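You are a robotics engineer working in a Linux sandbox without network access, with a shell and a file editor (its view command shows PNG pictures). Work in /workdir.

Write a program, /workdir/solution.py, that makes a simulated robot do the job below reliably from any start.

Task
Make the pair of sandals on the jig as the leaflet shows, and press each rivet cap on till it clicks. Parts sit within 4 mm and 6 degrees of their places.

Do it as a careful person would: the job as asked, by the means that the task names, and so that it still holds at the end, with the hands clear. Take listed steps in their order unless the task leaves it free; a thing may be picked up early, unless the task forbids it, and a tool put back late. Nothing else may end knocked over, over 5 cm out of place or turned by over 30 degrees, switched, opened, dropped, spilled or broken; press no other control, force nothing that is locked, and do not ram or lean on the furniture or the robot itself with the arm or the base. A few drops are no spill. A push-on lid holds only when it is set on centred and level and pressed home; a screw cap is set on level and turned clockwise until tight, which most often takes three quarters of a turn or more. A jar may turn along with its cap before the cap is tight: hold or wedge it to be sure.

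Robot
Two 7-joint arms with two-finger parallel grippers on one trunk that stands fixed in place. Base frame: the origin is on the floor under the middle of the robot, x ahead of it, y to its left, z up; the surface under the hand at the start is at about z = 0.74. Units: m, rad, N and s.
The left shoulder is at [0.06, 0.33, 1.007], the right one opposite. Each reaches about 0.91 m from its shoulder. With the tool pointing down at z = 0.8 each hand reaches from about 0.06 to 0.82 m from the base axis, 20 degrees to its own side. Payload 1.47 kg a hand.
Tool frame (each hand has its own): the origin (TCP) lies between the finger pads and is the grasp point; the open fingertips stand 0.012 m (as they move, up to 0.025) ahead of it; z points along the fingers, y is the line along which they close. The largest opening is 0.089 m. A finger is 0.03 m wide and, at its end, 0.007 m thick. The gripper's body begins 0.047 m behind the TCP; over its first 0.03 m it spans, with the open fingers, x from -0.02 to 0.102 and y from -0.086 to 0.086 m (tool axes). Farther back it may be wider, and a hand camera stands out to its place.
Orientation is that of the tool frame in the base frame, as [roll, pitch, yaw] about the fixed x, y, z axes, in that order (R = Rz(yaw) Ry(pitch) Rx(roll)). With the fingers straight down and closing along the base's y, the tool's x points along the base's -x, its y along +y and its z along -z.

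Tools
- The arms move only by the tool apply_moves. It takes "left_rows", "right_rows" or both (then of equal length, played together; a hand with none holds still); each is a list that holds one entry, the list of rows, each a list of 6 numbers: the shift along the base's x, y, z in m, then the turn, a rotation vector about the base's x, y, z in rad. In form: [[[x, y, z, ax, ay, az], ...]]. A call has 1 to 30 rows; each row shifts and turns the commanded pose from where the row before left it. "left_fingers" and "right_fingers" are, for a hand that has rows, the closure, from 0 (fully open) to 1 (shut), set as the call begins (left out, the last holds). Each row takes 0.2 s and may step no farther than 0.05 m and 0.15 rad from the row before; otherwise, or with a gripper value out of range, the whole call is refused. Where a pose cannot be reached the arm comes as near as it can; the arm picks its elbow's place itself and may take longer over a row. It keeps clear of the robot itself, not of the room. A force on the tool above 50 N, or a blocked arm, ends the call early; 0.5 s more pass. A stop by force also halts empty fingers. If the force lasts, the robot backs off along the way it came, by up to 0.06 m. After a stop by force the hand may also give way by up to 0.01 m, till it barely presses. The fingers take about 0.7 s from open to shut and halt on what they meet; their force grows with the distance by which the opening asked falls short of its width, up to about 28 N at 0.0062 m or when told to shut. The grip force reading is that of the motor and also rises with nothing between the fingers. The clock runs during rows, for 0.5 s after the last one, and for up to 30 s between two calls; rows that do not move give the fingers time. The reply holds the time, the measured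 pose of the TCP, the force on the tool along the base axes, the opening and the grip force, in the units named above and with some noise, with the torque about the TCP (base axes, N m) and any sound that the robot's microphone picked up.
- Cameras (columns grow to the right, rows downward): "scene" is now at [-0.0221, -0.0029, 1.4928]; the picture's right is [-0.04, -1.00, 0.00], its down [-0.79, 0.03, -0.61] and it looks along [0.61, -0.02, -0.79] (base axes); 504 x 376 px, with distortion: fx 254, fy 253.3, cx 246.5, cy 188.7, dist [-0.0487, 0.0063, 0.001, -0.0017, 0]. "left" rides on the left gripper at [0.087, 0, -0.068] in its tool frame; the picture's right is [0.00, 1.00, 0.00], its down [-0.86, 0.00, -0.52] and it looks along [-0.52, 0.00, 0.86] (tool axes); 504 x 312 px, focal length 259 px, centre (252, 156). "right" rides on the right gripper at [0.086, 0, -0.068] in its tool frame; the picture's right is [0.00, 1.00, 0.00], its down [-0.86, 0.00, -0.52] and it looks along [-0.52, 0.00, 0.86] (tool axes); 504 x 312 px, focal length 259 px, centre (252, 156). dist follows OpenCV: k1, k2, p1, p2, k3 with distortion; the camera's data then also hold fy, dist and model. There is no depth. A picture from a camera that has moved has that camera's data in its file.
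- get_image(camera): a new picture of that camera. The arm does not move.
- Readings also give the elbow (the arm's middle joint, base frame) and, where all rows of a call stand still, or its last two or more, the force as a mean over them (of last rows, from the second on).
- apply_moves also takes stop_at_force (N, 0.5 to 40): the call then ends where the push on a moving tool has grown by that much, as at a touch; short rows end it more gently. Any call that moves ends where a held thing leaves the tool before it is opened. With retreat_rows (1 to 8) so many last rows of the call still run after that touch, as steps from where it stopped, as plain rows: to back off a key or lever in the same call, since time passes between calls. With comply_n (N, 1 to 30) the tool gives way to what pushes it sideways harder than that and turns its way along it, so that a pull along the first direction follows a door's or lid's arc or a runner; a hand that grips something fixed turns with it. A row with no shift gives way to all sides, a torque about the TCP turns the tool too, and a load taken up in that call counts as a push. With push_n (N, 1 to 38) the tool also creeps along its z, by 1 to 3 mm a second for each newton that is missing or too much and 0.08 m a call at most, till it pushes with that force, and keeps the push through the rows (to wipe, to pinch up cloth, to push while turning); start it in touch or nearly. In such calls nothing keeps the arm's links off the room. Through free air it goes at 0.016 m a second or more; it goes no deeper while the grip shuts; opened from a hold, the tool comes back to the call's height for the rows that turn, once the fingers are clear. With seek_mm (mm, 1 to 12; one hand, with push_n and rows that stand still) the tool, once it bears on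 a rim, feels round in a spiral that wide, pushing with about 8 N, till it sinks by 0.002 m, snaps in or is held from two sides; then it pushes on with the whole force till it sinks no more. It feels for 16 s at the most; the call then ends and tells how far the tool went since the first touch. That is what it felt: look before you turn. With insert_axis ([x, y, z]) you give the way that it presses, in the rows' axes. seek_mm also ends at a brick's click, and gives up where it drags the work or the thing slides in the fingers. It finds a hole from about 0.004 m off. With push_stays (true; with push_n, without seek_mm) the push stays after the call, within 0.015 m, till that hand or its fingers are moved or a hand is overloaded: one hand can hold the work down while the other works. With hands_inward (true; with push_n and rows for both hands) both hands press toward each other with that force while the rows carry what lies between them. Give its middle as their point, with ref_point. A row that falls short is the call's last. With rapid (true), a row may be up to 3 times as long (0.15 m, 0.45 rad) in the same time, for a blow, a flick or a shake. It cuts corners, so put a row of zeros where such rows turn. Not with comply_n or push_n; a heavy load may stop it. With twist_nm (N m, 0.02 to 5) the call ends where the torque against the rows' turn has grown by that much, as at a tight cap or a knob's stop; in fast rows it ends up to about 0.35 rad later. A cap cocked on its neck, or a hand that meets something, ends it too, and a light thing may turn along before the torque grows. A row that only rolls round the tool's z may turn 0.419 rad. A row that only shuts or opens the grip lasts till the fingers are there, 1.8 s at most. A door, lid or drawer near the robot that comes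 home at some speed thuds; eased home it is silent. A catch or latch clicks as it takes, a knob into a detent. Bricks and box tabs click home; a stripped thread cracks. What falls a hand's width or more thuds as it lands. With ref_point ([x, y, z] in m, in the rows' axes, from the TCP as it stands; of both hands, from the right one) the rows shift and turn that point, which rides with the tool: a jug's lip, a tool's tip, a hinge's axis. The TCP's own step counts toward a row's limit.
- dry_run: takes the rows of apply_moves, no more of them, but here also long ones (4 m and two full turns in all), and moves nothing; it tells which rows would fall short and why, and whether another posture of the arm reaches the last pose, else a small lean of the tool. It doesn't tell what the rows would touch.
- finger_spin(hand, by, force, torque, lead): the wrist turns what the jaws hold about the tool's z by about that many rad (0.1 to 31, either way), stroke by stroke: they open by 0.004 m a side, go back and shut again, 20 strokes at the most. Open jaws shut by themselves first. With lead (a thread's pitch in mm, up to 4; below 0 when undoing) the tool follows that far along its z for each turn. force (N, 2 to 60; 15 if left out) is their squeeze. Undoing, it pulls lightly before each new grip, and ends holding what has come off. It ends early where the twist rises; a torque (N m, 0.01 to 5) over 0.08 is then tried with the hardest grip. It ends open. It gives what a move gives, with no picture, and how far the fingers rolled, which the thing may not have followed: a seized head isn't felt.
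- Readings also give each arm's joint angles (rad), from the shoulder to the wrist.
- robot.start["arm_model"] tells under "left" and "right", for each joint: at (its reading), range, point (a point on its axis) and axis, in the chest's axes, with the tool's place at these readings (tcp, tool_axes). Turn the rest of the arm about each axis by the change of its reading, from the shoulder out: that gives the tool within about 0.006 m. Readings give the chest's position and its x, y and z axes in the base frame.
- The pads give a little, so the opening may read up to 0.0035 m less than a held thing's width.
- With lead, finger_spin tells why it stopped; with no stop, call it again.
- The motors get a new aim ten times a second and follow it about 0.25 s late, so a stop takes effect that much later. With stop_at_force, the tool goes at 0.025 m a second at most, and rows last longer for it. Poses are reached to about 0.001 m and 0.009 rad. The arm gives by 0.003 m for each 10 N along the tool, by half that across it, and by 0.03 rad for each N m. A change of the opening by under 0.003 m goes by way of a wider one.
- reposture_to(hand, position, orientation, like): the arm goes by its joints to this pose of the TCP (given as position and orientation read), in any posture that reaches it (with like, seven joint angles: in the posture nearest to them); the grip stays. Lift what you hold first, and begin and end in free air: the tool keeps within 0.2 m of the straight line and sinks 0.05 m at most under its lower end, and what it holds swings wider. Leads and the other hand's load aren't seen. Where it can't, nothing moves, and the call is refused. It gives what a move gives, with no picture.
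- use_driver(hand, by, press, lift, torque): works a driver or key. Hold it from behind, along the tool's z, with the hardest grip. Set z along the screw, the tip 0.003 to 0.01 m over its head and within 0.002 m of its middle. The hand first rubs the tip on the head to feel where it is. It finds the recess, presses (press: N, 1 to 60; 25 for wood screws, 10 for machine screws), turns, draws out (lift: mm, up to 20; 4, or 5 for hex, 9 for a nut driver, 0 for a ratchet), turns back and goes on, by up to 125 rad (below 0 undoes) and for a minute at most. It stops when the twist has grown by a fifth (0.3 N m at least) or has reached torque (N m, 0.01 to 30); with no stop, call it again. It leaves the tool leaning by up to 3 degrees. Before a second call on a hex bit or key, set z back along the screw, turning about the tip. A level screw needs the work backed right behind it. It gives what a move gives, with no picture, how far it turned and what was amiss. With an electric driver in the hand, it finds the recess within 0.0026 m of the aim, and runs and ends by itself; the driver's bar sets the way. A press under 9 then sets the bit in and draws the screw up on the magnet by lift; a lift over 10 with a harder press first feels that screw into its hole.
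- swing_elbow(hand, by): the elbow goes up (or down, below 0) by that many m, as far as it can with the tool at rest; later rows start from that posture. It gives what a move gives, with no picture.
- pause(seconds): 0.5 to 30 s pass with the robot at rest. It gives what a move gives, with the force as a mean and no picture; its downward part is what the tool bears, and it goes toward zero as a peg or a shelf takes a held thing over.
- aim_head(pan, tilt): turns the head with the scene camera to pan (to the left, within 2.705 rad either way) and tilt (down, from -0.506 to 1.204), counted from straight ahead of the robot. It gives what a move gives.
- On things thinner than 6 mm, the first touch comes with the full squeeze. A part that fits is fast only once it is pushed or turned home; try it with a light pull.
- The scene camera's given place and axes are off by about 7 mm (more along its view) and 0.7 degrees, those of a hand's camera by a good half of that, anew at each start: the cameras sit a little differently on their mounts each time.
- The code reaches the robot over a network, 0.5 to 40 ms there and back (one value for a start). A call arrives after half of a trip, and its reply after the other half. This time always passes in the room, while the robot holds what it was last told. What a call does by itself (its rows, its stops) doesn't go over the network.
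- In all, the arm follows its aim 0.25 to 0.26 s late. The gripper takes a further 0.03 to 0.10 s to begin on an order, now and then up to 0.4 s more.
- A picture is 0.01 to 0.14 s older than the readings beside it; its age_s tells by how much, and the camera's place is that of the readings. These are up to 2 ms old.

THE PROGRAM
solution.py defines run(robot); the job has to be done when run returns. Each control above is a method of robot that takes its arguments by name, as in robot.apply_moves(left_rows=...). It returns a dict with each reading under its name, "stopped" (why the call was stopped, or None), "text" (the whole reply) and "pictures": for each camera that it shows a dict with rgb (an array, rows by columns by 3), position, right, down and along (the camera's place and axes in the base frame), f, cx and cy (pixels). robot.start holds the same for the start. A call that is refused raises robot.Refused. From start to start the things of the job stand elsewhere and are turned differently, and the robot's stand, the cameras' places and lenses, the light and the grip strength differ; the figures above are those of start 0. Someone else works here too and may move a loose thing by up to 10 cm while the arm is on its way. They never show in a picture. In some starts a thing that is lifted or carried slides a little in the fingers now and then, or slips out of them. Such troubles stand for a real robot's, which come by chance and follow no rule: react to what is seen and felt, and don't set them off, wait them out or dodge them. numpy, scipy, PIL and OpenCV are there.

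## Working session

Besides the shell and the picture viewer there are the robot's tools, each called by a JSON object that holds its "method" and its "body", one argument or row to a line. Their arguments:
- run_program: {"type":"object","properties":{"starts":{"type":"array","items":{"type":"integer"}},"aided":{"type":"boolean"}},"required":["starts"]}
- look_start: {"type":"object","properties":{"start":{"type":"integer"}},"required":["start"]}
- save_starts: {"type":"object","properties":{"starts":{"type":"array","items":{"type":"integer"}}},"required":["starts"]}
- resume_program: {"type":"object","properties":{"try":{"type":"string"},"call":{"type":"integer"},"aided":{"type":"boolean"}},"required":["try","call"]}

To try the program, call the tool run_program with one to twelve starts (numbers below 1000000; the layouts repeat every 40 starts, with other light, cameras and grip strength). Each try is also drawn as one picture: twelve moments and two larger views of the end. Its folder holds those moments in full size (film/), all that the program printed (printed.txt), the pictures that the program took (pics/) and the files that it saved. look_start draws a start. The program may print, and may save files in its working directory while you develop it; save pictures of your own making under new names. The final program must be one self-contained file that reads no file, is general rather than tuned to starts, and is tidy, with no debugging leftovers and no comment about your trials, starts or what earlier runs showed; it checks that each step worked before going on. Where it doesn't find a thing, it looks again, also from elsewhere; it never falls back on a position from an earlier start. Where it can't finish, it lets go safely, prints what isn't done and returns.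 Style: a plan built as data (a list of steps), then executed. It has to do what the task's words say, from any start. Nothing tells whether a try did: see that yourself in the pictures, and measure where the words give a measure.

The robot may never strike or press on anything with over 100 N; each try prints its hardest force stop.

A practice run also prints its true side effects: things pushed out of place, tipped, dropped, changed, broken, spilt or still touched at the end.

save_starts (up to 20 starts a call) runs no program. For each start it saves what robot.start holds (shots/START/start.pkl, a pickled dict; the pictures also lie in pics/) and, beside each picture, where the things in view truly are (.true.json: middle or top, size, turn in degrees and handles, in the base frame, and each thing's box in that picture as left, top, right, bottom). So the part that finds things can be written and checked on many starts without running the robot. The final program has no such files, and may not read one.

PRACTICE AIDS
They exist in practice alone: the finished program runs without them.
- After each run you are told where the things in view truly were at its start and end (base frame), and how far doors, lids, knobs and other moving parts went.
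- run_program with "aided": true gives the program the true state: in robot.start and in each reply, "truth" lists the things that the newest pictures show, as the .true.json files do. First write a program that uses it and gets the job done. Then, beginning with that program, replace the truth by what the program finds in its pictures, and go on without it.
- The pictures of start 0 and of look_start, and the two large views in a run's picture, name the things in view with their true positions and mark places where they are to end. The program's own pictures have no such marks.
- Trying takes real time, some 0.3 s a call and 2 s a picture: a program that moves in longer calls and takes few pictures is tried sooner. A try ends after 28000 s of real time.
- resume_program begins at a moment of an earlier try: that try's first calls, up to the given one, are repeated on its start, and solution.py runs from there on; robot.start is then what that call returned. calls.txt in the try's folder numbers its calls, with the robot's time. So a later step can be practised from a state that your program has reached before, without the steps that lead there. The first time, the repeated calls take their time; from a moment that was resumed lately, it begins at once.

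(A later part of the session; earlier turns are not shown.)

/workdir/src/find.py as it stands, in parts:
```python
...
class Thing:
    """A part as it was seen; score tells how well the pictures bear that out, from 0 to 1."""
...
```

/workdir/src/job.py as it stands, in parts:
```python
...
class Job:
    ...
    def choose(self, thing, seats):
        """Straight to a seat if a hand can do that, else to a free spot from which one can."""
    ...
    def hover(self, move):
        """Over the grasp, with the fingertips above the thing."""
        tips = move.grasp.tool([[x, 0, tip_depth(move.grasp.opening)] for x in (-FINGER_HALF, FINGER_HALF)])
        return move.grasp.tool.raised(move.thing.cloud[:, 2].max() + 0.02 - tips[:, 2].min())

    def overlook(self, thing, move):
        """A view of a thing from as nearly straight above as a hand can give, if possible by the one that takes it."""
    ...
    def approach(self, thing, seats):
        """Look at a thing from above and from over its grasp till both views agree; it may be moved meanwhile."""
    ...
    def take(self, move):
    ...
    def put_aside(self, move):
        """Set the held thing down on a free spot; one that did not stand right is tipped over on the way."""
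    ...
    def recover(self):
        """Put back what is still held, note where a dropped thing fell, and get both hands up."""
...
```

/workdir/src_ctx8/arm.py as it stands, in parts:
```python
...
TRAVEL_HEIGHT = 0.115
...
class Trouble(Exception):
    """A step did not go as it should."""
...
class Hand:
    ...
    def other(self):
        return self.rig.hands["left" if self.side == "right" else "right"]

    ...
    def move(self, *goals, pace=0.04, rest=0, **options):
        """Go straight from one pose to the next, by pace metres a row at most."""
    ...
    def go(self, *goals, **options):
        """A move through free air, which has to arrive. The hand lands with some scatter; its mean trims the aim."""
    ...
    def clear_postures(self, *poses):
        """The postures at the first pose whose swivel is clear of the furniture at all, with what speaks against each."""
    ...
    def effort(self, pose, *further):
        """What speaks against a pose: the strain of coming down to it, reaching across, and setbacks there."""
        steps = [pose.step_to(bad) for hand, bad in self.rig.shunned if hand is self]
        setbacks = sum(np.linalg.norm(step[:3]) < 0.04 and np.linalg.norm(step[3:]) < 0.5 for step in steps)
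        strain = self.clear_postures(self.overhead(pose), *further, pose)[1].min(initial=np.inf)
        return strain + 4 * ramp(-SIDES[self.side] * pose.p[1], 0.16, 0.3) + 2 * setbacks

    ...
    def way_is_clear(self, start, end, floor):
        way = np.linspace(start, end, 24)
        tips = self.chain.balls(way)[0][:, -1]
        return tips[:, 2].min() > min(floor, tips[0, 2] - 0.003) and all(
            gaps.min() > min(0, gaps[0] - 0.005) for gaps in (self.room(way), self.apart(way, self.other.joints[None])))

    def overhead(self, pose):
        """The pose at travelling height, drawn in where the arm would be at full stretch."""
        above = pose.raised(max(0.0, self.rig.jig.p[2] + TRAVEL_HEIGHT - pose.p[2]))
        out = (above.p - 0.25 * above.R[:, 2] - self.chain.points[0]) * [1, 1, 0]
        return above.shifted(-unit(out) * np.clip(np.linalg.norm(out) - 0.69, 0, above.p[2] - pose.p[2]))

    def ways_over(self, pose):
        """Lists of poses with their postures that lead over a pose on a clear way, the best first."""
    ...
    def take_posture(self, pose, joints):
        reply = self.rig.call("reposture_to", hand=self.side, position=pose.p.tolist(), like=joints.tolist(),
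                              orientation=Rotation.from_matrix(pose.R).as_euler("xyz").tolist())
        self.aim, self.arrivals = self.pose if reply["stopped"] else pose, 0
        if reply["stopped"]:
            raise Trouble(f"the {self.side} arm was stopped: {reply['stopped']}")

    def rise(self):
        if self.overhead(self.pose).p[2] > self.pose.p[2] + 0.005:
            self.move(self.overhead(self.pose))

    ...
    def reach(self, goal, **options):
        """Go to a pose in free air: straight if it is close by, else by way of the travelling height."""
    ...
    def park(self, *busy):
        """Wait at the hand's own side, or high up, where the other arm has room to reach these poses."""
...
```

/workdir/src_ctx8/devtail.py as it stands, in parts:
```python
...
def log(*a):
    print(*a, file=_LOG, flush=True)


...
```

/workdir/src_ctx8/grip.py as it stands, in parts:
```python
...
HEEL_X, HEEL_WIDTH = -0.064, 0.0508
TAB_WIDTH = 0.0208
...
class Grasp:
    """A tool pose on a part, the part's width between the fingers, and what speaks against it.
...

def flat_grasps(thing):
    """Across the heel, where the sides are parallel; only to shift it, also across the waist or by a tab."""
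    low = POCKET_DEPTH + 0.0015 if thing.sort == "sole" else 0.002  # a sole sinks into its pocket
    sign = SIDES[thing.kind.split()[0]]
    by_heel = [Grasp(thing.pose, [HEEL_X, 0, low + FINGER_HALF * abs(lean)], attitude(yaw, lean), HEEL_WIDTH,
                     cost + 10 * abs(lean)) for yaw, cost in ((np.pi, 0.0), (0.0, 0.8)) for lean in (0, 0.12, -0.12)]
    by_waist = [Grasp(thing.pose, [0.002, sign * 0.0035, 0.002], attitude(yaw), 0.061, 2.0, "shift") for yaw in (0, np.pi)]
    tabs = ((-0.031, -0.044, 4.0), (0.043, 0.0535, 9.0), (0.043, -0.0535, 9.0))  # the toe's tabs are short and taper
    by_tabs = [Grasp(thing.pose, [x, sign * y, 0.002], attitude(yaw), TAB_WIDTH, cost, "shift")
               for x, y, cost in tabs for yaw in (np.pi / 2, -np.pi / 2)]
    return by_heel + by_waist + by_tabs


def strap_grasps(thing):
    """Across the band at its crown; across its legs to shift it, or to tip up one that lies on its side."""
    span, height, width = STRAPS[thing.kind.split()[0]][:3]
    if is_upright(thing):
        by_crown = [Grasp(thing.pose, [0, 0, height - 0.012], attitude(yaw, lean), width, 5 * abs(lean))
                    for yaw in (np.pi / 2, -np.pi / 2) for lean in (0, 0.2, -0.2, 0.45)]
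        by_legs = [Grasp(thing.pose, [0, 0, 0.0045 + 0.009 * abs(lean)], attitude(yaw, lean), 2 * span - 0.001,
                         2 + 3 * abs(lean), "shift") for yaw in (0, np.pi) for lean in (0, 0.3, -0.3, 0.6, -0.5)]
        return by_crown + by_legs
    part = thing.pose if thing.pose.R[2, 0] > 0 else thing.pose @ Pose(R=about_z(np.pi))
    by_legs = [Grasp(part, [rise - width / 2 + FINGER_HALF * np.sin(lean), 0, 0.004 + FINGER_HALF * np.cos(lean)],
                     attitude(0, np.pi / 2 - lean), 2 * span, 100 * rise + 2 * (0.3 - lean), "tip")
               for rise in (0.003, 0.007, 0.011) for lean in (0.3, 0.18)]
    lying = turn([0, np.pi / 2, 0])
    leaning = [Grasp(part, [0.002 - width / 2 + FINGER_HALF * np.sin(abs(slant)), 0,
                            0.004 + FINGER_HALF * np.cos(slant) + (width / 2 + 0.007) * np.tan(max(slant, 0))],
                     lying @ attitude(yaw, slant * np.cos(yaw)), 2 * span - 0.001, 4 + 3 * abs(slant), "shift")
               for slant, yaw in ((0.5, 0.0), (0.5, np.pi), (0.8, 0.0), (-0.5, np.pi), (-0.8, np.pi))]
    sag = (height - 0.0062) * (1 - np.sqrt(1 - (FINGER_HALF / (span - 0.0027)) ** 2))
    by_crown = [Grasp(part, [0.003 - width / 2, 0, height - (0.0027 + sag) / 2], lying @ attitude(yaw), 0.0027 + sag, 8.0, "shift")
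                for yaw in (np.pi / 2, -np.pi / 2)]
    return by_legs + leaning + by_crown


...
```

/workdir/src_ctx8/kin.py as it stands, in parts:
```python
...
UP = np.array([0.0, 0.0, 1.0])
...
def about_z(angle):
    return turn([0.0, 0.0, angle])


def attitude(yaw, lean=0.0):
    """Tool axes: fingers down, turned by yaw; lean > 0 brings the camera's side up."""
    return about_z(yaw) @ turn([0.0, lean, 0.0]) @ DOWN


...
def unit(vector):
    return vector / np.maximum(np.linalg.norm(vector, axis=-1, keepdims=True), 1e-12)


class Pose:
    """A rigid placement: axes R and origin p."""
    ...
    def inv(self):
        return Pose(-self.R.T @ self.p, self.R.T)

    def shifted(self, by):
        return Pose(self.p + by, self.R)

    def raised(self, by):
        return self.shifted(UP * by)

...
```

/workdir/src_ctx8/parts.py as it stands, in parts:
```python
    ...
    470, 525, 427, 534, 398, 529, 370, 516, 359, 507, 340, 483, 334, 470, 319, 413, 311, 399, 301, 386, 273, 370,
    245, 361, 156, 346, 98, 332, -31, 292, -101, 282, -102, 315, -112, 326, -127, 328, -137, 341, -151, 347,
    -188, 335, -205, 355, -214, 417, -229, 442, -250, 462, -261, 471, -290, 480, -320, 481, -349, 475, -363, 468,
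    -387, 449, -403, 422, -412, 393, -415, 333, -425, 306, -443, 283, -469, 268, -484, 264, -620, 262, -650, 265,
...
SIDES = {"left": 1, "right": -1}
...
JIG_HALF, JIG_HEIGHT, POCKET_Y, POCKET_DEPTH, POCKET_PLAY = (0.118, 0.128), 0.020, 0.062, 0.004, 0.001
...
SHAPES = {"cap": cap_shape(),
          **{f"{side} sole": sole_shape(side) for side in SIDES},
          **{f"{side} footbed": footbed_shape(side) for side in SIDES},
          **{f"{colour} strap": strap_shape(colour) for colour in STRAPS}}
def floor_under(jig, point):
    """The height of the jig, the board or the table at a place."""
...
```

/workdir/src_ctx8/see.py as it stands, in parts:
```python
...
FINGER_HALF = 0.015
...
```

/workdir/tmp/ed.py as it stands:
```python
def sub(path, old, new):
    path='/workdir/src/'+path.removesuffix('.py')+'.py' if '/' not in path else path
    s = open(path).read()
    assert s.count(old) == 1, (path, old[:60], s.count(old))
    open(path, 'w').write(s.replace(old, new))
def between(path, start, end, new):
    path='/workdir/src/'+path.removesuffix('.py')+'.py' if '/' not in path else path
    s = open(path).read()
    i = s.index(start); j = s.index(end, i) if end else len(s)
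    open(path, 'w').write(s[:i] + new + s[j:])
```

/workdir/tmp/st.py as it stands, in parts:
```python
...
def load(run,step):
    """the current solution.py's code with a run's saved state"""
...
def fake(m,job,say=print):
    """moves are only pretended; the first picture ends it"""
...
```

View /workdir/tmp/a.png

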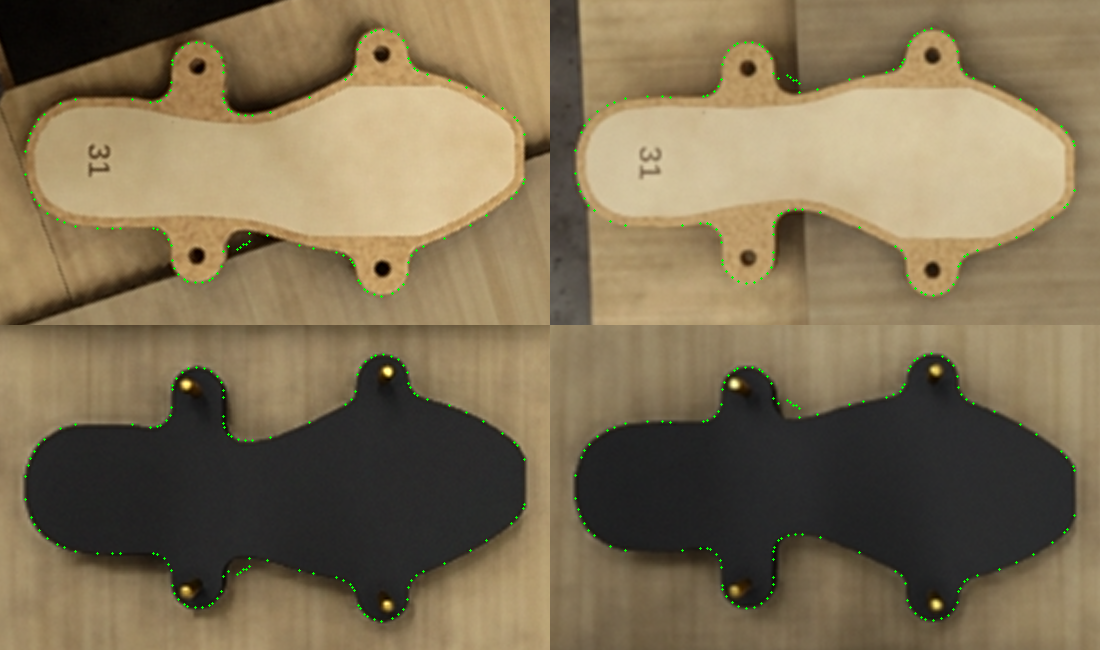

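```bash
cd /workdir && cat > tmp/e.py <<'E'
from ed import *
sub('parts','''    245, 361, 156, 346, 98, 332, -31, 292, -101, 282, -102, 315, -112, 326, -127, 328, -137, 341, -151, 347,
    -188, 335, -205, 355, -214, 417,''','''    245, 361, 156, 346, 98, 332, -31, 292, -101, 280, -138, 281, -166, 294,
    -190, 321, -205, 358, -214, 417,''')
between('grip','def flat_grasps','def strap_grasps','''def flat_grasps(thing):
    """Across the heel, where the sides are parallel; only to shift it, also across the waist or by a tab there."""
    low = POCKET_DEPTH + 0.0015 if thing.sort == "sole" else 0.002  # a sole sinks into its pocket
    sign = SIDES[thing.kind.split()[0]]
    leans = ((0, low, "fit"), (0.12, low, "fit"), (-0.12, low, "fit"), (0.28, low, "fit"), (0.5, 0.002, "shift"))
    by_heel = [Grasp(thing.pose, [HEEL_X - 0.015 * max(lean * np.cos(yaw), 0), 0, corner + FINGER_HALF * np.sin(abs(lean))],
                     attitude(yaw, lean), HEEL_WIDTH, cost + 10 * abs(lean), use)
               for yaw, cost in ((np.pi, 0.0), (0.0, 0.8)) for lean, corner, use in leans]
    by_waist = [Grasp(thing.pose, [0.002, sign * 0.0035, 0.002], attitude(yaw), 0.061, 2.0, "shift") for yaw in (0, np.pi)]
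    by_tabs = [Grasp(thing.pose, [-0.031, sign * y, 0.002], attitude(yaw), TAB_WIDTH, cost, "shift")
               for y, cost in ((-0.044, 4.0), (0.0505, 7.0)) for yaw in (np.pi / 2, -np.pi / 2)]
    return by_heel + by_waist + by_tabs


''')
E
python3 tmp/e.py; grep -n "TROUBLE" runs/035_start61/log.txt; awk '/TROUBLE/{c++} {print NR": "$0}' runs/035_start61/log.txt | grep -B14 -A30 -m1 TROUBLE | cut -c1-175
```

```text
79:TROUBLE the left sole is no longer where it was
574:TROUBLE the right hand finds no clear way
578:TROUBLE the right hand finds no clear way
580:TROUBLE the right hand finds no clear way
775:TROUBLE the cap is no longer where it was
65:    [pic v012 right]
66:    t89.7 repos r n0 p[ 0.4295 -0.1452  1.005 ] w0.0890 f[-1.1  0.4 -0.2] q[ 0.5 -0.3  0.   2.3 -0.1  1.   0.6]   
67:    t90.6 apply r n2 p[ 0.4292 -0.1456  1.0052] w0.0890 f[-0.1 -0.2  0.4] q[ 0.5 -0.3  0.   2.3 -0.1  1.   0.6] {'right_fingers': 0.0}  
68:    [pic v013 right]
69: survey [('left footbed', 0.99, [0.549, 0.342, 0.754], 0), ('right footbed', 0.97, [0.525, -0.376, 0.754], 0), ('left sole', 0.93, [0.549, 0.209, 0.763], 0), ('right sole',
70: == left sole on the left sandal (step 4, call 62, cpu 20)
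71:    t99.2 repos r n0 p[ 0.2996 -0.366   1.0095] w0.0890 f[ 0.3 -0.4  0.1] q[-0.1 -0.9 -0.   2.6 -0.   1.4 -0.1]   
72:    t100.2 apply r n2 p[ 0.2997 -0.3659  1.0096] w0.0890 f[-0.2  0.3  0.1] q[-0.1 -0.8 -0.   2.6 -0.   1.4 -0.1]   
73:    t102.7 repos l n0 p[0.522  0.2082 0.9037] w0.0887 f[ 0.2 -0.4 -0.1] q[ 0.2 -0.1  0.   2.5 -0.4  0.3  0.6]   
74:    t103.6 apply l n2 p[0.522  0.2087 0.9036] w0.0887 f[-0.5  0.4 -0.3] q[ 0.2 -0.1  0.   2.5 -0.4  0.3  0.6] {'left_fingers': 0.0}  
75:    [pic v014 left]
76:    seen left sole 0.98 [0.5492 0.2092 0.7635] tilt 0  None
77:    t106.5 apply l n8 p[0.4855 0.209  0.8185] w0.0664 f[-0.4  0.3  0.1] q[ 0.3  0.2 -0.   2.3  0.   0.7  0.3] {'left_fingers': 0.249}  
78:    [pic v015 left]
79: TROUBLE the left sole is no longer where it was
80:    state 50 (at 50, call 69, cpu 23)
81:    t109.1 apply l n2 p[0.4847 0.2091 0.8847] w0.0664 f[-0.2  0.3 -0.1] q[ 0.3  0.  -0.   2.3  0.   0.8  0.3]   
82:    t111.1 repos l n0 p[0.5387 0.1484 1.0046] w0.0664 f[ 0.2 -0.3 -0.2] q[ 0.4 -0.   0.1  2.1 -0.3  0.9  1. ]   
83:    t112.4 apply l n2 p[0.5389 0.1494 1.0045] w0.0889 f[-0.3  0.4  0. ] q[ 0.4 -0.   0.1  2.1 -0.3  0.9  1. ] {'left_fingers': 0.0}  
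84:    [pic v016 left]
85:    t114.7 repos l n0 p[0.4293 0.2135 1.0042] w0.0889 f[ 0.2 -0.3 -0.4] q[ 0.4 -0.4  0.   2.4 -0.2  1.   0.8]   
86:    t116.4 apply l n2 p[0.4296 0.2148 1.0041] w0.0889 f[ 0.8 -0.4 -0.1] q[ 0.4 -0.4  0.   2.4 -0.2  1.   0.8] {'left_fingers': 0.0}  
87:    [pic v017 left]
88:    t118.5 repos l n0 p[0.43   0.0552 1.0049] w0.0889 f[-0.5  0.   0.7] q[ 0.7 -0.1  0.   2.1 -0.2  1.1  1.2]   
89:    t120.2 apply l n2 p[0.429  0.0541 1.0038] w0.0889 f[ 0.4  0.7 -0.1] q[ 0.7 -0.1  0.   2.1 -0.2  1.1  1.2] {'left_fingers': 0.0}  
90:    [pic v018 left]
91:    t123.8 repos l n0 p[0.299  0.6047 1.0096] w0.0889 f[-0.4 -0.5  0.4] q[-0.9 -0.4  0.   2.3  0.   1.2 -0.9]   
92:    t124.7 apply l n2 p[0.2998 0.6044 1.0094] w0.0889 f[-0.3  0.8  0.5] q[-0.9 -0.4  0.   2.3  0.   1.2 -0.9]   
93:    t127.7 repos r n0 p[ 0.5395 -0.1419  1.0043] w0.0890 f[-0.1 -0.4  0.2] q[ 0.4 -0.   0.1  2.  -0.3  0.9  1. ]   
94:    t129.4 apply r n2 p[ 0.5395 -0.1418  1.0043] w0.0890 f[0.2 0.  0. ] q[ 0.4 -0.   0.1  2.  -0.3  0.9  1. ] {'right_fingers': 0.0}  
95:    [pic v019 right]
96:    t131.1 repos r n0 p[ 0.4291 -0.2056  1.005 ] w0.0890 f[-0.3  0.1 -0.2] q[ 0.4 -0.4 -0.   2.4 -0.2  1.   0.9]   
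97:    t132.0 apply r n2 p[ 0.4293 -0.2055  1.0051] w0.0890 f[ 0.2 -0.7  0.4] q[ 0.4 -0.4 -0.   2.4 -0.2  1.   0.9] {'right_fingers': 0.0}  
98:    [pic v020 right]
99:    t134.2 repos r n0 p[ 0.4291 -0.0467  1.0046] w0.0890 f[-0.1 -0.4  0. ] q[ 0.7 -0.1  0.   2.1 -0.2  1.1  1.2]   
100:    t135.9 apply r n2 p[ 0.429  -0.0457  1.0044] w0.0890 f[0.  0.1 0.9] q[ 0.7 -0.1  0.   2.1 -0.2  1.1  1.2] {'right_fingers': 0.0}  
101:    [pic v021 right]
102: survey [('left footbed', 0.99, [0.549, 0.342, 0.754], 0), ('right footbed', 0.97, [0.525, -0.376, 0.754], 0), ('left sole', 0.96, [0.578, 0.232, 0.763], 0), ('right sole'
103:    t139.7 repos r n0 p[ 0.2994 -0.3666  1.01  ] w0.0890 f[-0.6  0.  -0.3] q[-0.1 -0.8 -0.   2.6 -0.   1.4 -0.1]   
104:    t140.6 apply r n2 p[ 0.2994 -0.3666  1.01  ] w0.0890 f[ 0.1 -0.1  0.2] q[-0.1 -0.8 -0.   2.6 -0.   1.4 -0.1]   
105:    t143.6 repos l n0 p[0.5509 0.2312 0.9049] w0.0889 f[ 0.  -0.1 -0.2] q[ 0.1 -0.   0.1  2.4 -0.3  0.3  0.5]   
106:    t145.3 apply l n2 p[0.551  0.2312 0.9049] w0.0889 f[ 0.2  1.  -0.2] q[ 0.1 -0.   0.1  2.4 -0.3  0.3  0.5] {'left_fingers': 0.0}  
107:    [pic v022 left]
108:    seen left sole 0.97 [0.5778 0.2317 0.7635] tilt 0  None
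109:    t148.1 apply l n8 p[0.5139 0.2318 0.8167] w0.0667 f[ 0.4 -0.4  0.3] q[ 0.2  0.2 -0.   2.2 -0.   0.7  0.2] {'left_fingers': 0.249}  
```

```bash
cd /workdir && sed -n '556,600p' runs/035_start61/log.txt | cut -c1-175; grep -i -m3 "refus" runs/035_start61/calls.txt | cut -c1-400; cat src/devtail.py | sed -n 1,70p
```

```text
   t566.8 apply r n2 p[ 0.321  -0.2817  0.7937] w0.0242 f[0.2 0.1 0. ] q[-0.8 -0.7  1.2  2.9  0.9  0.8  2.7] {'right_fingers': 0.721}  
   t568.0 apply r n2 p[ 0.3208 -0.282   0.7824] w0.0242 f[-0.1  0.3  0.3] q[-0.8 -0.5  1.2  2.9  0.9  0.7  2.7]   
   t569.8 apply r n5 p[ 0.3207 -0.2823  0.7676] w0.0242 f[-0.5  0.4  0.2] q[-0.8 -0.4  1.1  2.9  0.8  0.5  2.8] {'stop_at_force': 6}  
   t571.5 apply r n4 p[ 0.3207 -0.2824  0.7676] w0.0128 f[ 0.2  0.2 -0.6] q[-0.8 -0.4  1.1  2.9  0.8  0.5  2.8] {'right_fingers': 1.0}  
   t572.7 apply r n3 p[ 0.3202 -0.2827  0.7877] w0.0128 f[ 1.  -0.1  0.2] q[-0.7 -0.5  1.   2.9  0.8  0.6  2.8]   
   [pic v092 right]
   held cap 0.87 [-0.3 -0.  -0.7  0.   2.1 -0. ] [-8.5 -0.  22.8]
   t579.5 apply r n30 p[ 0.504  -0.0899  0.8726] w0.0128 f[-0.8 -0.1  0.2] q[-1.8 -0.3  2.3  2.   0.3  0.9  0.5]   
   t583.2 apply r n16 p[ 0.5816 -0.0072  0.8729] w0.0128 f[ 0.4  0.4 -0.3] q[-2.2 -0.6  2.7  1.5  0.3  1.1 -1.2]   
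   t583.9 apply r n1 p[ 0.5797 -0.0087  0.8829] w0.0128 f[ 0.5 -0.2 -0.3] q[-2.2 -0.6  2.6  1.5  0.3  1.1 -1.2]   
   REFUSED reposture_to right [ 0.583 -0.006  0.884] [-3.14  0.    1.57] [ 0.6  0.6  0.   1.5 -0.   1.1 -1. ]  it found no way there; nothing moved
   REFUSED reposture_to right [ 0.583 -0.006  0.884] [-3.14  0.    1.57] [ 0.4  0.6  0.2  1.5 -0.1  1.1 -0.9]  it found no way there; nothing moved
   REFUSED reposture_to right [ 0.581 -0.007  0.954] [ 3.14  0.   -0.  ] [0.6 0.5 0.  1.4 0.  1.2 0.6]  it found no way there; nothing moved
   REFUSED reposture_to right [ 0.581 -0.007  0.954] [-3.14  0.   -1.57] [0.6 0.5 0.  1.4 0.  1.2 2.1]  it found no way there; nothing moved
   REFUSED reposture_to right [ 0.581 -0.007  0.954] [3.14 0.   1.57] [ 0.6  0.5  0.   1.4  0.   1.2 -1. ]  it found no way there; nothing moved
   REFUSED reposture_to right [ 0.459 -0.245  0.989] [ 3.14  0.   -0.  ] [ 0.2 -0.2  0.   2.2  0.   1.2  0.2]  it found no way there; nothing moved
   REFUSED reposture_to right [ 0.459 -0.245  0.989] [-3.14  0.   -1.57] [ 0.2 -0.2  0.   2.2  0.   1.2  1.8]  it found no way there; nothing moved
   REFUSED reposture_to right [ 0.459 -0.245  0.989] [3.14 0.   1.57] [ 0.2 -0.2  0.   2.2  0.   1.2 -1.4]  it found no way there; nothing moved
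TROUBLE the right hand finds no clear way
   state 51 (at 51, call 411, cpu 78)
   t591.5 apply r n30 p[ 0.3983 -0.2012  0.8175] w0.0000 f[1.2 0.  0.3] q[-1.9  0.1  2.2  2.6 -0.2  0.6  1.9]  stopped in row 30 (right hand): the held thing left the tool; th
   t593.7 apply r n2 p[ 0.3981 -0.2011  0.8851] w0.0000 f[0.4 0.3 1. ] q[-1.9  0.4  2.3  2.5 -0.3  0.9  2. ]   
TROUBLE the right hand finds no clear way
   state 52 (at 52, call 413, cpu 81)
TROUBLE the right hand finds no clear way
   state 53 (at 53, call 413, cpu 81)
   t598.9 repos r n0 p[ 0.5393 -0.1406  1.0046] w0.0000 f[0.1 0.5 0.5] q[ 0.1 -0.   0.4  2.1 -0.3  0.9  1. ]   
   t600.4 apply r n2 p[ 0.5392 -0.1408  1.0046] w0.0888 f[-0.3 -0.2 -0.3] q[ 0.1 -0.   0.4  2.1 -0.3  0.9  1. ] {'right_fingers': 0.0}  
   [pic v093 right]
   t602.7 repos r n0 p[ 0.4288 -0.2056  1.0052] w0.0888 f[ 0.1 -0.5  0.2] q[ 0.2 -0.4  0.2  2.4 -0.1  1.   0.8]   
   t603.6 apply r n2 p[ 0.4288 -0.2056  1.0052] w0.0888 f[ 0.1  0.1 -0.1] q[ 0.2 -0.4  0.2  2.4 -0.1  1.   0.8] {'right_fingers': 0.0}  
   [pic v094 right]
   t606.0 repos r n0 p[ 0.43   -0.0469  1.0051] w0.0888 f[-0.8 -0.7  0.8] q[ 0.5 -0.1  0.2  2.1 -0.2  1.1  1.2]   
   t607.6 apply r n2 p[ 0.4299 -0.0459  1.0048] w0.0888 f[0.7 0.2 0. ] q[ 0.5 -0.1  0.2  2.1 -0.2  1.1  1.2] {'right_fingers': 0.0}  
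   [pic v095 right]
   t612.4 repos r n0 p[ 0.2992 -0.3658  1.0092] w0.0888 f[-0.2 -0.5 -0.4] q[-0.1 -0.8 -0.   2.6 -0.   1.4 -0.1]   
   t613.4 apply r n2 p[ 0.2997 -0.3667  1.0097] w0.0888 f[ 0.1  0.9 -0.4] q[-0.1 -0.8 -0.   2.6 -0.   1.4 -0.1]   
   t616.6 repos l n0 p[0.5391 0.1484 1.004 ] w0.0249 f[ 0.3 -0.2  0.3] q[ 0.4 -0.   0.1  2.1 -0.3  0.9  1. ]   
   t618.2 apply l n2 p[0.5392 0.1486 1.004 ] w0.0887 f[ 0.5 -0.5  0. ] q[ 0.4 -0.   0.1  2.1 -0.3  0.9  1. ] {'left_fingers': 0.0}  
   [pic v096 left]
   t620.5 repos l n0 p[0.4299 0.2143 1.0044] w0.0887 f[0.  0.2 0.2] q[ 0.4 -0.4  0.   2.4 -0.2  1.   0.8]   
   t622.1 apply l n2 p[0.4299 0.2143 1.0044] w0.0887 f[-0.1  0.8  0.5] q[ 0.4 -0.4  0.   2.4 -0.2  1.   0.8] {'left_fingers': 0.0}  
   [pic v097 left]
   t624.4 repos l n0 p[0.4302 0.0562 1.0048] w0.0887 f[ 0.2  0.6 -0.4] q[ 0.7 -0.1  0.   2.1 -0.2  1.1  1.2]   
   t626.1 apply l n2 p[0.4296 0.0549 1.0048] w0.0887 f[ 0.2 -0.8  0.2] q[ 0.7 -0.1  0.   2.1 -0.2  1.1  1.2] {'left_fingers': 0.0}  


# ---- development only
import pickle, time
_LOG = open("log.txt", "w")
_N = [0]


def log(*a):
    print(*a, file=_LOG, flush=True)


def _picture(self, camera):
    r = self.robot.get_image(camera=camera)
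    _C[0] += 1
    pic = dict(r["pictures"][camera])
    h = self.hands.get(camera)
    pickle.dump((pic, {k: v for k, v in self.readings.items() if k not in ("pictures", "arm_model")}, r.get("truth"),
                 (h.mount, h.gains) if h else None, (self.jig.p, self.jig.R) if self.jig else None), open(f"v{_N[0]:03d}.pkl", "wb"))
    log(f"   [pic v{_N[0]:03d} {camera}]")
    _N[0] += 1
    return View(pic)


_call = Rig.call
_C = [0]


def _logged(self, control, **a):
    _C[0] += 1
    try:
        r = _call(self, control, **a)
    except Trouble as e:
        log("   REFUSED", control, a.get("hand"), np.round(a.get("position", 0), 3), np.round(a.get("orientation", 0), 2), np.round(a.get("like", 0), 1), str(e)[25:90])
        raise
    s = a.get("hand") or ("left" if "left_rows" in a else "right")
    h = self.hands[s]
    extra = {k: v for k, v in r.items() if k not in self.robot.start and k != "truth" and "mean force" not in k and "allow" not in k}
    opts = {k: (round(v, 3) if isinstance(v, float) else v) for k, v in a.items() if "rows" not in k and k not in ("hand", "position", "orientation", "like")}
    log(f"   t{r['time']:.1f} {control[:5]} {s[0]} n{len(a.get(s + '_rows', [[]])[0])} p{np.round(h.pose.p, 4)} w{h.opening:.4f} f{h.reading('wrist_force')} q{np.round(h.joints, 1)}", opts or "", r["stopped"] or "", extra or "")
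    return r


Rig.picture, Rig.call = _picture, _logged
np.set_printoptions(suppress=True, linewidth=200)
_RESUME, _UNTIL = None, None
_plan, _Job = plan, Job


def _mark(job, name):
    robot, readings = job.rig.robot, job.rig.readings
    job.rig.robot, job.rig.readings = None, {k: v for k, v in readings.items() if k not in ("pictures", "truth", "text")}
    index = [step[0] for step in _plan()].index(name) if isinstance(name, str) else name
    import io
    class P(pickle.Pickler):
        def persistent_id(self, o):
            if isinstance(o, Shape):
                return [k for k, v in SHAPES.items() if v is o][0]
            if isinstance(o, type) and o.__name__ in globals() and o.__module__ == Pose.__module__:
                return "class " + o.__name__
    with open(f"state{index:02d}.pkl", "wb") as f:
        P(f).dump(job)
    job.rig.robot, job.rig.readings = robot, readings
    return f"(step {index}, call {_C[0]}, cpu {time.process_time():.0f})"


def _restore(data, robot):
    import io
    class U(pickle.Unpickler):
        def persistent_load(self, pid):
```

```bash
cd /workdir && cat > tmp/e.py <<'E'
from ed import *
between('arm','    def ways_over(','    def take_posture(','''    def ways_over(self, pose):
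        """Lists of poses with their postures that lead over a pose on a clear way, the best first."""
        goal, floor = self.overhead(pose), self.rig.jig.p[2] + TRAVEL_HEIGHT - 0.025
        q, cost = self.clear_postures(goal, pose)
        ends = q[np.argsort(cost + 0.08 * np.abs(q - self.joints).sum(1))][:6]
        yield from islice(([(goal, end)] for end in ends if self.way_is_clear(self.joints, end, floor)), 2)
        places = (self.pose.p + goal.p) / 2 + 0.07 * UP, self.rig.jig([-0.08, SIDES[self.side] * 0.25, 0.22])
        stops = [goal.shifted(0.1 * unit(self.rig.jig.p - goal.p) * [1, 1, 0])]
        for stop in stops + [Pose(place, attitude(yaw)) for place, yaw in product(places, (np.pi, np.pi / 2, -np.pi / 2))]:
            q, cost = self.clear_postures(stop)
            if len(q) and self.way_is_clear(self.joints, q[cost.argmin()], floor):
                yield from islice(([(stop, q[cost.argmin()]), (goal, end)] for end in ends
                                   if self.way_is_clear(q[cost.argmin()], end, floor)), 1)

''')
between('arm','    def fly(','    def reach(','''    def swing_over(self, goal):
        """Bring the hand over a pose by its joints. Tells whether there was a way."""
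        self.rig.heading = self, goal
        for way in self.ways_over(goal):
            try:
                for pose, joints in way:
                    self.take_posture(pose, joints)
                return True
            except Trouble:
                if self.rig.readings["stopped"]:
                    raise
        return False

    def fly(self, goal, **options):
        """Go up, over and down to a pose in free air; out of an awkward posture, by way of an easy place."""
        self.rise()
        if not self.swing_over(goal):
            self.move(Pose([0.5, SIDES[self.side] * 0.2, self.rig.jig.p[2] + 0.22], self.aim.R))
            if not self.swing_over(goal):
                raise Trouble(f"the {self.side} hand finds no clear way")
        self.go(goal, **options)

''')
E
python3 tmp/e.py; python3 build.py grip,job dev; cat > tmp/cover.py <<'E'
from st import *
np.set_printoptions(precision=3,suppress=True,linewidth=170)
run,kind,seed,N=sys.argv[1],sys.argv[2],int(sys.argv[3]),int(sys.argv[4])
rng=np.random.default_rng(seed)
import collections
res=collections.Counter()
for i in range(N):
    m,job=load(run,7)
    jig=job.rig.jig
    job.loose=[]
    side=sys.argv[5] if len(sys.argv)>5 else 'right'
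    while True:
        c=jig([rng.uniform(-0.17,0.09),m.SIDES[side]*rng.uniform(0.33,0.46),0]); R=m.about_z(rng.uniform(-np.pi,np.pi))
        sh=m.SHAPES[kind]; p=m.Pose(c-R@sh.middle,R); p=p.raised(m.floor_under(jig,c)-p(sh.corners)[:,2].min())
        if np.abs(jig.inv()(p(sh.corners))[:,1]).max()<0.505: break
    th=m.Thing(kind,p); job.loose.append(th)
    moves=[]; fake(m,job,lambda *a:moves.append(a))
    for h in job.hands.values(): h.look=lambda:None
    seats=job.seats(kind,'right',0,jig); note=''
    try:
        mv=job.choose(th,seats); note='over'; job.overlook(th,mv); mv=job.choose(th,seats)
        if mv is None: note='NONE'
        else:
            note='reach'; mv.hand.other.park(mv.grasp.tool,mv.goal); mv.hand.reach(job.hover(mv))
            note=f'ok {mv.grasp.use} c{mv.grasp.cost:.1f}'; extra=f'eff {mv.hand.effort(mv.grasp.tool):.1f} repos {len(moves)}'
    except m.Trouble as e: note+=f' !{e}'
    res[note.split(' c')[0]]+=1
    print(np.round(jig.inv()(th.middle)[:2],2),int(np.degrees(p.yaw)),note,extra if note[:2]=='ok' else '',flush=True)
print(res)
E
(python3 tmp/cover.py 035_start63 "right footbed" 1 24 > tmp/c1.txt &  python3 tmp/cover.py 035_start57 "right footbed" 2 24 > tmp/c2.txt; wait); paste tmp/c1.txt tmp/c2.txt | column -t -s$'\t' | cut -c1-200
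```

```text
1911 linesbash: column: command not found
```

```bash
cd /workdir && cat tmp/c1.txt tmp/c2.txt
```

```text
[ 0.08 -0.37] -27 ok fit c0.0 eff 0.0 repos 2
[ 0.05 -0.38] 17 ok fit c0.0 eff 0.6 repos 3
[-0.16 -0.43] 13 NONE 
[-0.05 -0.35] -34 ok fit c0.0 eff 0.0 repos 2
[-0.12 -0.36] 90 ok fit c1.2 eff 0.8 repos 3
[-0.1  -0.39] 173 ok fit c0.8 eff 0.6 repos 3
[ 0.08 -0.42] 14 ok shift c5.8 eff 0.4 repos 3
[-0.1  -0.35] 169 ok fit c0.8 eff 0.0 repos 3
[-0.04 -0.35] 44 ok fit c0.0 eff 0.3 repos 3
[ 0.03 -0.41] 150 ok fit c0.8 eff 1.3 repos 4
[-0.16 -0.4 ] -14 ok fit c0.0 eff 0.2 repos 3
[-0.15 -0.41] 126 NONE 
[-0.02 -0.36] 122 ok fit c0.0 eff 0.8 repos 3
[-0.04 -0.4 ] 91 ok fit c1.2 eff 2.3 repos 3
[ 0.03 -0.35] 108 ok fit c0.0 eff 0.7 repos 3
[-0.12 -0.34] 127 ok fit c0.0 eff 0.4 repos 3
[ 0.05 -0.44] -10 ok shift c2.0 eff 1.4 repos 4
[-0.1  -0.33] 52 ok fit c0.0 eff 0.1 repos 3
[ 0.08 -0.35] -6 ok fit c0.0 eff 0.0 repos 2
[ 0.06 -0.38] 32 ok fit c0.0 eff 0.8 repos 3
[-0.16 -0.42] 150 NONE 
[ 0.05 -0.34] 117 ok fit c0.0 eff 0.2 repos 3
[-0.13 -0.38] -65 ok fit c0.0 eff 0.0 repos 2
[ 0.01 -0.35] -37 ok fit c0.0 eff 0.0 repos 2
Counter({'ok fit': 19, 'NONE': 3, 'ok shift': 2})
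[-0.1  -0.37] 113 ok fit c0.0 eff 2.9 repos 3
[-0.12 -0.34] -81 ok fit c0.0 eff 0.2 repos 2
[ 0.  -0.4] -125 ok fit c0.0 eff 0.0 repos 2
[-0.06 -0.42] -27 ok shift c4.0 eff 0.2 repos 2
[-0.07 -0.35] -55 ok fit c0.0 eff 0.2 repos 3
[ 0.01 -0.34] -142 ok fit c0.0 eff 0.0 repos 3
[ 0.05 -0.41] -33 ok shift c4.0 eff 0.0 repos 2
[-0.04 -0.41] 130 ok shift c5.8 eff 3.3 repos 3
[ 0.05 -0.39] 69 ok fit c1.2 eff 1.2 repos 3
[-0.08 -0.4 ] -102 ok fit c0.0 eff 0.2 repos 3
[-0.14 -0.34] 72 ok fit c0.0 eff 0.7 repos 3
[ 0.03 -0.38] -109 ok fit c0.0 eff 0.0 repos 2
[-0.13 -0.35] 37 ok fit c0.0 eff 0.6 repos 3
[-0.14 -0.33] 119 ok fit c0.0 eff 0.5 repos 3
[-0.14 -0.39] -4 ok fit c0.0 eff 0.5 repos 3
[-0.01 -0.4 ] 157 ok fit c0.8 eff 0.9 repos 3
[ 0.03 -0.4 ] 42 ok fit c1.2 eff 1.4 repos 4
[ 0.01 -0.4 ] -164 ok shift c4.0 eff 1.3 repos 3
[-0.17 -0.37] -176 ok fit c0.8 eff 0.3 repos 3
[ 0.05 -0.34] -159 ok fit c0.0 eff 0.2 repos 3
[ 0.09 -0.39] -65 ok fit c0.0 eff 0.1 repos 2
[-0.16 -0.38] -48 ok fit c0.0 eff 0.3 repos 2
[-0.03 -0.33] -126 ok fit c0.0 eff 0.0 repos 2
[-0.12 -0.39] -71 ok fit c0.0 eff 0.3 repos 2
Counter({'ok fit': 20, 'ok shift': 4})
```

```bash
cd /workdir && cat > tmp/e.py <<'E'
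from ed import *
sub('grip','''    return by_heel + by_waist + by_tabs
''','''    for corner, yaw in ((-0.04, -np.pi / 2), (-0.037, np.pi / 2)):
        axes = attitude(sign * yaw, 0.7)
        by_tabs.append(Grasp(thing.pose, [-0.031, sign * corner, 0.002] + FINGER_HALF * axes[:, 0], axes, TAB_WIDTH, 6.5, "shift"))
    return by_heel + by_waist + by_tabs
''')
E
python3 tmp/e.py; python3 build.py grip,job dev; sed -n 70,133p src/devtail.py; cat tmp/pre.txt; (python3 tmp/cover.py 035_start63 "right footbed" 1 24 > tmp/c1.txt &  python3 tmp/cover.py 035_start63 "right footbed" 3 24 > tmp/c2.txt; wait); cat tmp/c1.txt tmp/c2.txt | grep -v "ok fit c"
```

```text
1914 lines
        def persistent_load(self, pid):
            return (_Job if pid == "class Job" else globals()[pid[6:]]) if pid.startswith("class ") else SHAPES[pid]
    job = U(io.BytesIO(data)).load()
    job.rig.robot, job.rig.readings = robot, robot.start or job.rig.readings
    return job


def _patch(job):
    job.rig.__dict__.setdefault("shunned", []); job.rig.__dict__.setdefault("heading", None); job.rig.__dict__.setdefault("berth", 0.0)


_recover, _T = Job.recover, [50]


def _recover_logged(job):
    log("   state", _T[0], _mark(job, _T[0]).replace("step", "at"))
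    _T[0] += 1
    _recover(job)


Job.recover = _recover_logged


def _tip(job):
    """dev: only set upright what lies near the front edge"""
    front = lambda t: job.rig.jig.inv()(t.middle)[0] < -0.2
    done = []
    while True:
        todo = [t for t in job.loose if ((t.sort == "cap" and front(t)) or not is_upright(t)) and not any(np.linalg.norm(t.middle - p) < 0.012 for p in done)]
        if not todo: return
        thing = todo[0]
        for _ in range(4):
            move = job.approach(thing, job.seats(thing.kind, "left" if thing.middle[1] > 0 else "right", 0, job.rig.jig))
            log("move", move.hand.side, thing.kind, "seat" if move.to_seat else "aside", np.round(move.goal.p, 3))
            if move.to_seat:
                done.append(move.thing.middle)
                break
            job.take(move)
            job.put_aside(move)
            thing = job.loose[-1]


_TIP, _PRE = False, ""


def run(robot):
    global _plan
    job = Job(robot)
    steps = plan()
    if _TIP:
        steps = steps[:4] + [("tip", _tip)]
        _plan = lambda: steps
    if _RESUME:
        import base64
        _C[0] = _RESUME[1]
        job = _restore(base64.b64decode(_RESUME[2]), robot)
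        _patch(job)
    exec(_PRE)
    left_over = list(dropwhile(lambda step: carry_out(job, *step), steps[_RESUME[0] if _RESUME else 0:_UNTIL]))
    if left_over:
        with suppress(Trouble):
            job.withdraw()
    log("END", [step[0] for step in left_over][:1], job.rig.readings["time"], f"cpu {time.process_time():.0f}")
    print("Not done: " + left_over[0][0] if left_over else "Both sandals are made.")
def _i(self, side, post, _ins=Job.insert, _offs=[[2.0,0],[0,2.0],[-2.2,1.0],[1.5,-1.8],[3,0],[0,-2.5],[-2.8,0],[1.5,1.5]]):
    TRIALS[0] = 0.001*np.array(_offs[(post + 4*(side=="right")) % 8])
    return _ins(self, side, post)
Job.insert = _i
[-0.16 -0.43] 13 NONE 
[ 0.08 -0.42] 14 ok shift c5.8 eff 0.4 repos 3
[-0.15 -0.41] 126 NONE 
[ 0.05 -0.44] -10 ok shift c2.0 eff 1.4 repos 4
[-0.16 -0.42] 150 ok shift c6.5 eff 5.8 repos 2
Counter({'ok fit': 19, 'ok shift': 3, 'NONE': 2})
[ 0.06 -0.41] -10 ok shift c4.0 eff 0.0 repos 3
[ 0.01 -0.44] -25 NONE 
[-0.01 -0.41] 169 ok shift c6.5 eff 0.4 repos 2
[ 0.03 -0.43] -160 ok shift c6.5 eff 0.2 repos 2
[-0.09 -0.39] 125 ok shift c2.0 eff 0.3 repos 3
[-0.03 -0.42] -161 ok shift c6.5 eff 0.4 repos 2
[ 0.   -0.42] 8 ok shift c4.0 eff 0.1 repos 3
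Counter({'ok fit': 17, 'ok shift': 6, 'NONE': 1})
```

```bash
cd /workdir && cat > tmp/pre.txt <<'E'
import sys
_G = globals()
def _force(indices, use=None, _fg=flat_grasps, _G=_G):
    def fg(thing):
        gs = [_fg(thing)[i] for i in indices]
        for g in gs: g.use = use or g.use
        return gs
    _G["flat_grasps"] = fg
for _kind, _sets in (("left footbed", ([3], [8], [4], [9], [14, 15], [16], [17])), ("right sole", ([4], [9], [14, 15], [16], [17]))):
    for _s in _sets:
        _force(_s, "shift")
        log("#### force", _kind, _s)
        try:
            _t = [t for t in job.loose if t.kind == "left footbed"] if _kind == "left footbed" else [t for t in job.loose if t.kind == "right sole"]
            _m = job.approach(_t[0], [])
            log("move", _m.hand.side, np.round(_m.grasp.tool.p, 3), np.round(_m.goal.p, 3))
            job.take(_m)
            job.put_aside(_m)
            log("   put", np.round(job.loose[-1].middle, 4))
        except Trouble as _e:
            log("TROUBLE", _e)
            job.recover()
_force([3, 8])
E
python3 build.py grip,job dev run=035_start57 step=4 until=8 "pre=$(cat tmp/pre.txt)"
```

```text
resume 035_start57 call 62
1917 lines
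```

{"method": "resume_program", "body": {
  "try": "035_start57",
  "call": 62
}}

```text
start 57: the program crashed; ended at 272 s after 129 calls; force stops 0; side effects: none; picture: runs/036_start57/film.png
truly, at the start (base frame, m): left-foot sandal sole middle [0.6, 0.26, 0.764], turned -90.0 degrees; left-foot cork footbed middle [0.6, 0.392, 0.754], turned -90.0 degrees; red toe strap middle [0.44, 0.392, 0.763], turned -90.0 degrees; brown instep strap middle [0.371, 0.369, 0.764], turned -78.0 degrees; right-foot sandal sole middle [0.6, -0.15, 0.764], turned -90.0 degrees; right-foot cork footbed middle [0.6, -0.282, 0.754], turned -90.0 degrees; red toe strap middle [0.42, -0.288, 0.763], turned -94.0 degrees; brown instep strap middle [0.442, -0.163, 0.772], turned -91.0 degrees; rivet cap middle [0.452, 0.263, 0.754], turned -163.0 degrees; rivet cap middle [0.361, 0.275, 0.745], turned 135.0 degrees; rivet cap middle [0.376, 0.01, 0.745], turned 48.0 degrees; rivet cap middle [0.475, 0.308, 0.754], turned 116.0 degrees; rivet cap middle [0.365, 0.146, 0.745], turned -173.0 degrees; rivet cap middle [0.399, 0.255, 0.754], turned -110.0 degrees; rivet cap middle [0.374, -0.268, 0.745], turned 156.0 degrees; sandal making board middle [0.555, 0.055, 0.744], turned -90.0 degrees
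truly, at the end (base frame, m): left-foot sandal sole middle [0.6, 0.26, 0.764], turned -90.0 degrees; left-foot cork footbed middle [0.589, 0.376, 0.754], turned 90.0 degrees; red toe strap middle [0.44, 0.392, 0.763], turned -90.0 degrees; brown instep strap middle [0.371, 0.369, 0.764], turned -78.0 degrees; right-foot sandal sole middle [0.61, -0.168, 0.764], turned -90.0 degrees; right-foot cork footbed middle [0.6, -0.282, 0.754], turned -90.0 degrees; red toe strap middle [0.42, -0.288, 0.763], turned -94.0 degrees; brown instep strap middle [0.442, -0.163, 0.772], turned -91.0 degrees; rivet cap middle [0.376, 0.01, 0.745], turned 48.0 degrees; rivet cap middle [0.361, -0.238, 0.745], turned -160.0 degrees; rivet cap middle [0.374, -0.268, 0.745], turned 156.0 degrees; sandal jig middle [0.59, 0.055, 0.759], turned -90.0 degrees; sandal making board middle [0.555, 0.055, 0.744], turned -90.0 degrees; blue sock middle [0.806, -0.369, 0.743]; sandal leaflet middle [0.9, 0.036, 0.873], turned -88.0 degrees
Traceback (most recent call last):
  File "solution.py", line 1908, in run
    exec(_PRE)
    ~~~~^^^^^^
  File "<string>", line 15, in <module>
IndexError: list index out of range
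```

```bash
cd /workdir && ls runs | tail -3 && ./L 036 | cut -c1-170
```

```text
035_start74
035_start76
036_start57
#### force left footbed [3]
   seen left footbed 1.0 [0.5998 0.3929 0.7539] tilt 0  None
   seen left footbed 1.0 [0.5995 0.3928 0.754 ] tilt 0 confirmed [1.0, 1.0]
move left [0.529 0.393 0.776] [0.659 0.376 0.777]
   held left footbed 1.0 [-0.6  0.5  0.9  6.8 -6.9 -1.4] [59.4  0.5 46.7]
   held left footbed 0.99 [-0.1  0.1  0.2  0.4 -2.   1.3] [59.4  0.7 46.9]
   put [0.5879 0.3774 0.7535]
#### force left footbed [8]
   seen left footbed 1.0 [0.587  0.3771 0.7538] tilt 0  None
   seen left footbed 1.0 [0.587  0.3771 0.7535] tilt 0 confirmed [1.0, 1.0]
move left [0.649 0.377 0.776] [0.651 0.376 0.777]
   held left footbed 1.0 [-0.1 -0.4  0.1 -0.7  0.2 -3.2] [-68.5  -0.4   9.7]
   held left footbed 1.0 [ 0.  -0.1  0.2  0.2  3.3  1.5] [-68.5  -0.5   9.9]
   put [0.5877 0.3762 0.7532]
#### force left footbed [4]
   seen left footbed 1.0 [0.588  0.3764 0.7538] tilt 0  None
TROUBLE no hand can take the left footbed where it lies
   state 50 (at 50, call 104, cpu 10)
#### force left footbed [9]
   seen left footbed 1.0 [0.5883 0.3761 0.7537] tilt 0  None
   seen left footbed 1.0 [0.5881 0.3762 0.7537] tilt 0 confirmed [1.0, 1.0]
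move left [0.649 0.376 0.778] [0.65  0.376 0.778]
   held left footbed 1.0 [-1.3 -0.  -0.   3.9 -5.  -7.9] [-67.6  -0.   -2.9]
   held left footbed 1.0 [-0.   0.   0.   0.3 -0.1 -0.1] [-67.6  -0.   -2.9]
   put [0.5885 0.3768 0.7538]
#### force left footbed [14, 15]
   seen left footbed 1.0 [0.5896 0.3774 0.7538] tilt 0  None
TROUBLE no hand can take the left footbed where it lies
   state 51 (at 51, call 126, cpu 16)
#### force left footbed [16]
   seen left footbed 1.0 [0.5891 0.3775 0.7538] tilt 0  None
   seen left footbed 1.0 [0.5891 0.3777 0.7534] tilt 0 confirmed [1.0, 1.0]
move left [0.62  0.422 0.779] [0.62  0.421 0.78 ]
   held left footbed 1.0 [-0.3 -0.3  0.2  8.2  6.8  0.7] [14.  30.7 52.9]
   held left footbed 0.98 [-0.  -0.   0.   0.3 -1.8  0.1] [14.  30.7 52.9]
   put [0.5894 0.3753 0.7534]
#### force left footbed [17]
   seen left footbed 1.0 [0.5894 0.374  0.7539] tilt 0  None
   seen left footbed 1.0 [0.5894 0.374  0.7538] tilt 0 confirmed [1.0, 1.0]
move left [0.62  0.407 0.78 ] [0.62  0.409 0.78 ]
   held left footbed 0.94 [ -0.1  -0.    0.2  -0.6 -10.8  13.5] [-44.2 -31.    3.3]
   held left footbed 0.85 [ 0.   0.  -0.   1.1  1.3  1.4] [-44.2 -31.    3.3]
   put [0.5889 0.3759 0.7537]
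#### force right sole [4]
   seen right sole 1.0 [ 0.5996 -0.1494  0.7635] tilt 0  None
   seen right sole 0.99 [ 0.5995 -0.1496  0.7634] tilt 0 confirmed [1.0, 0.99]
move left [ 0.525 -0.149  0.777] [ 0.515 -0.144  0.777]
   held right sole 0.94 [-0.  -0.2 -0.1  7.3  0.7  6.1] [51.7 -0.2 61.6]
   held right sole 0.93 [ 0.  -0.1 -0.   5.6 -0.4  2.2] [51.8 -0.2 61.6]
   put [ 0.5908 -0.1446  0.7634]
#### force right sole [9]
   seen right sole 0.94 [ 0.5912 -0.1449  0.7637] tilt 0  None
TROUBLE the right sole is no longer where it was
   state 52 (at 52, call 190, cpu 33)
#### force right sole [14, 15]
```

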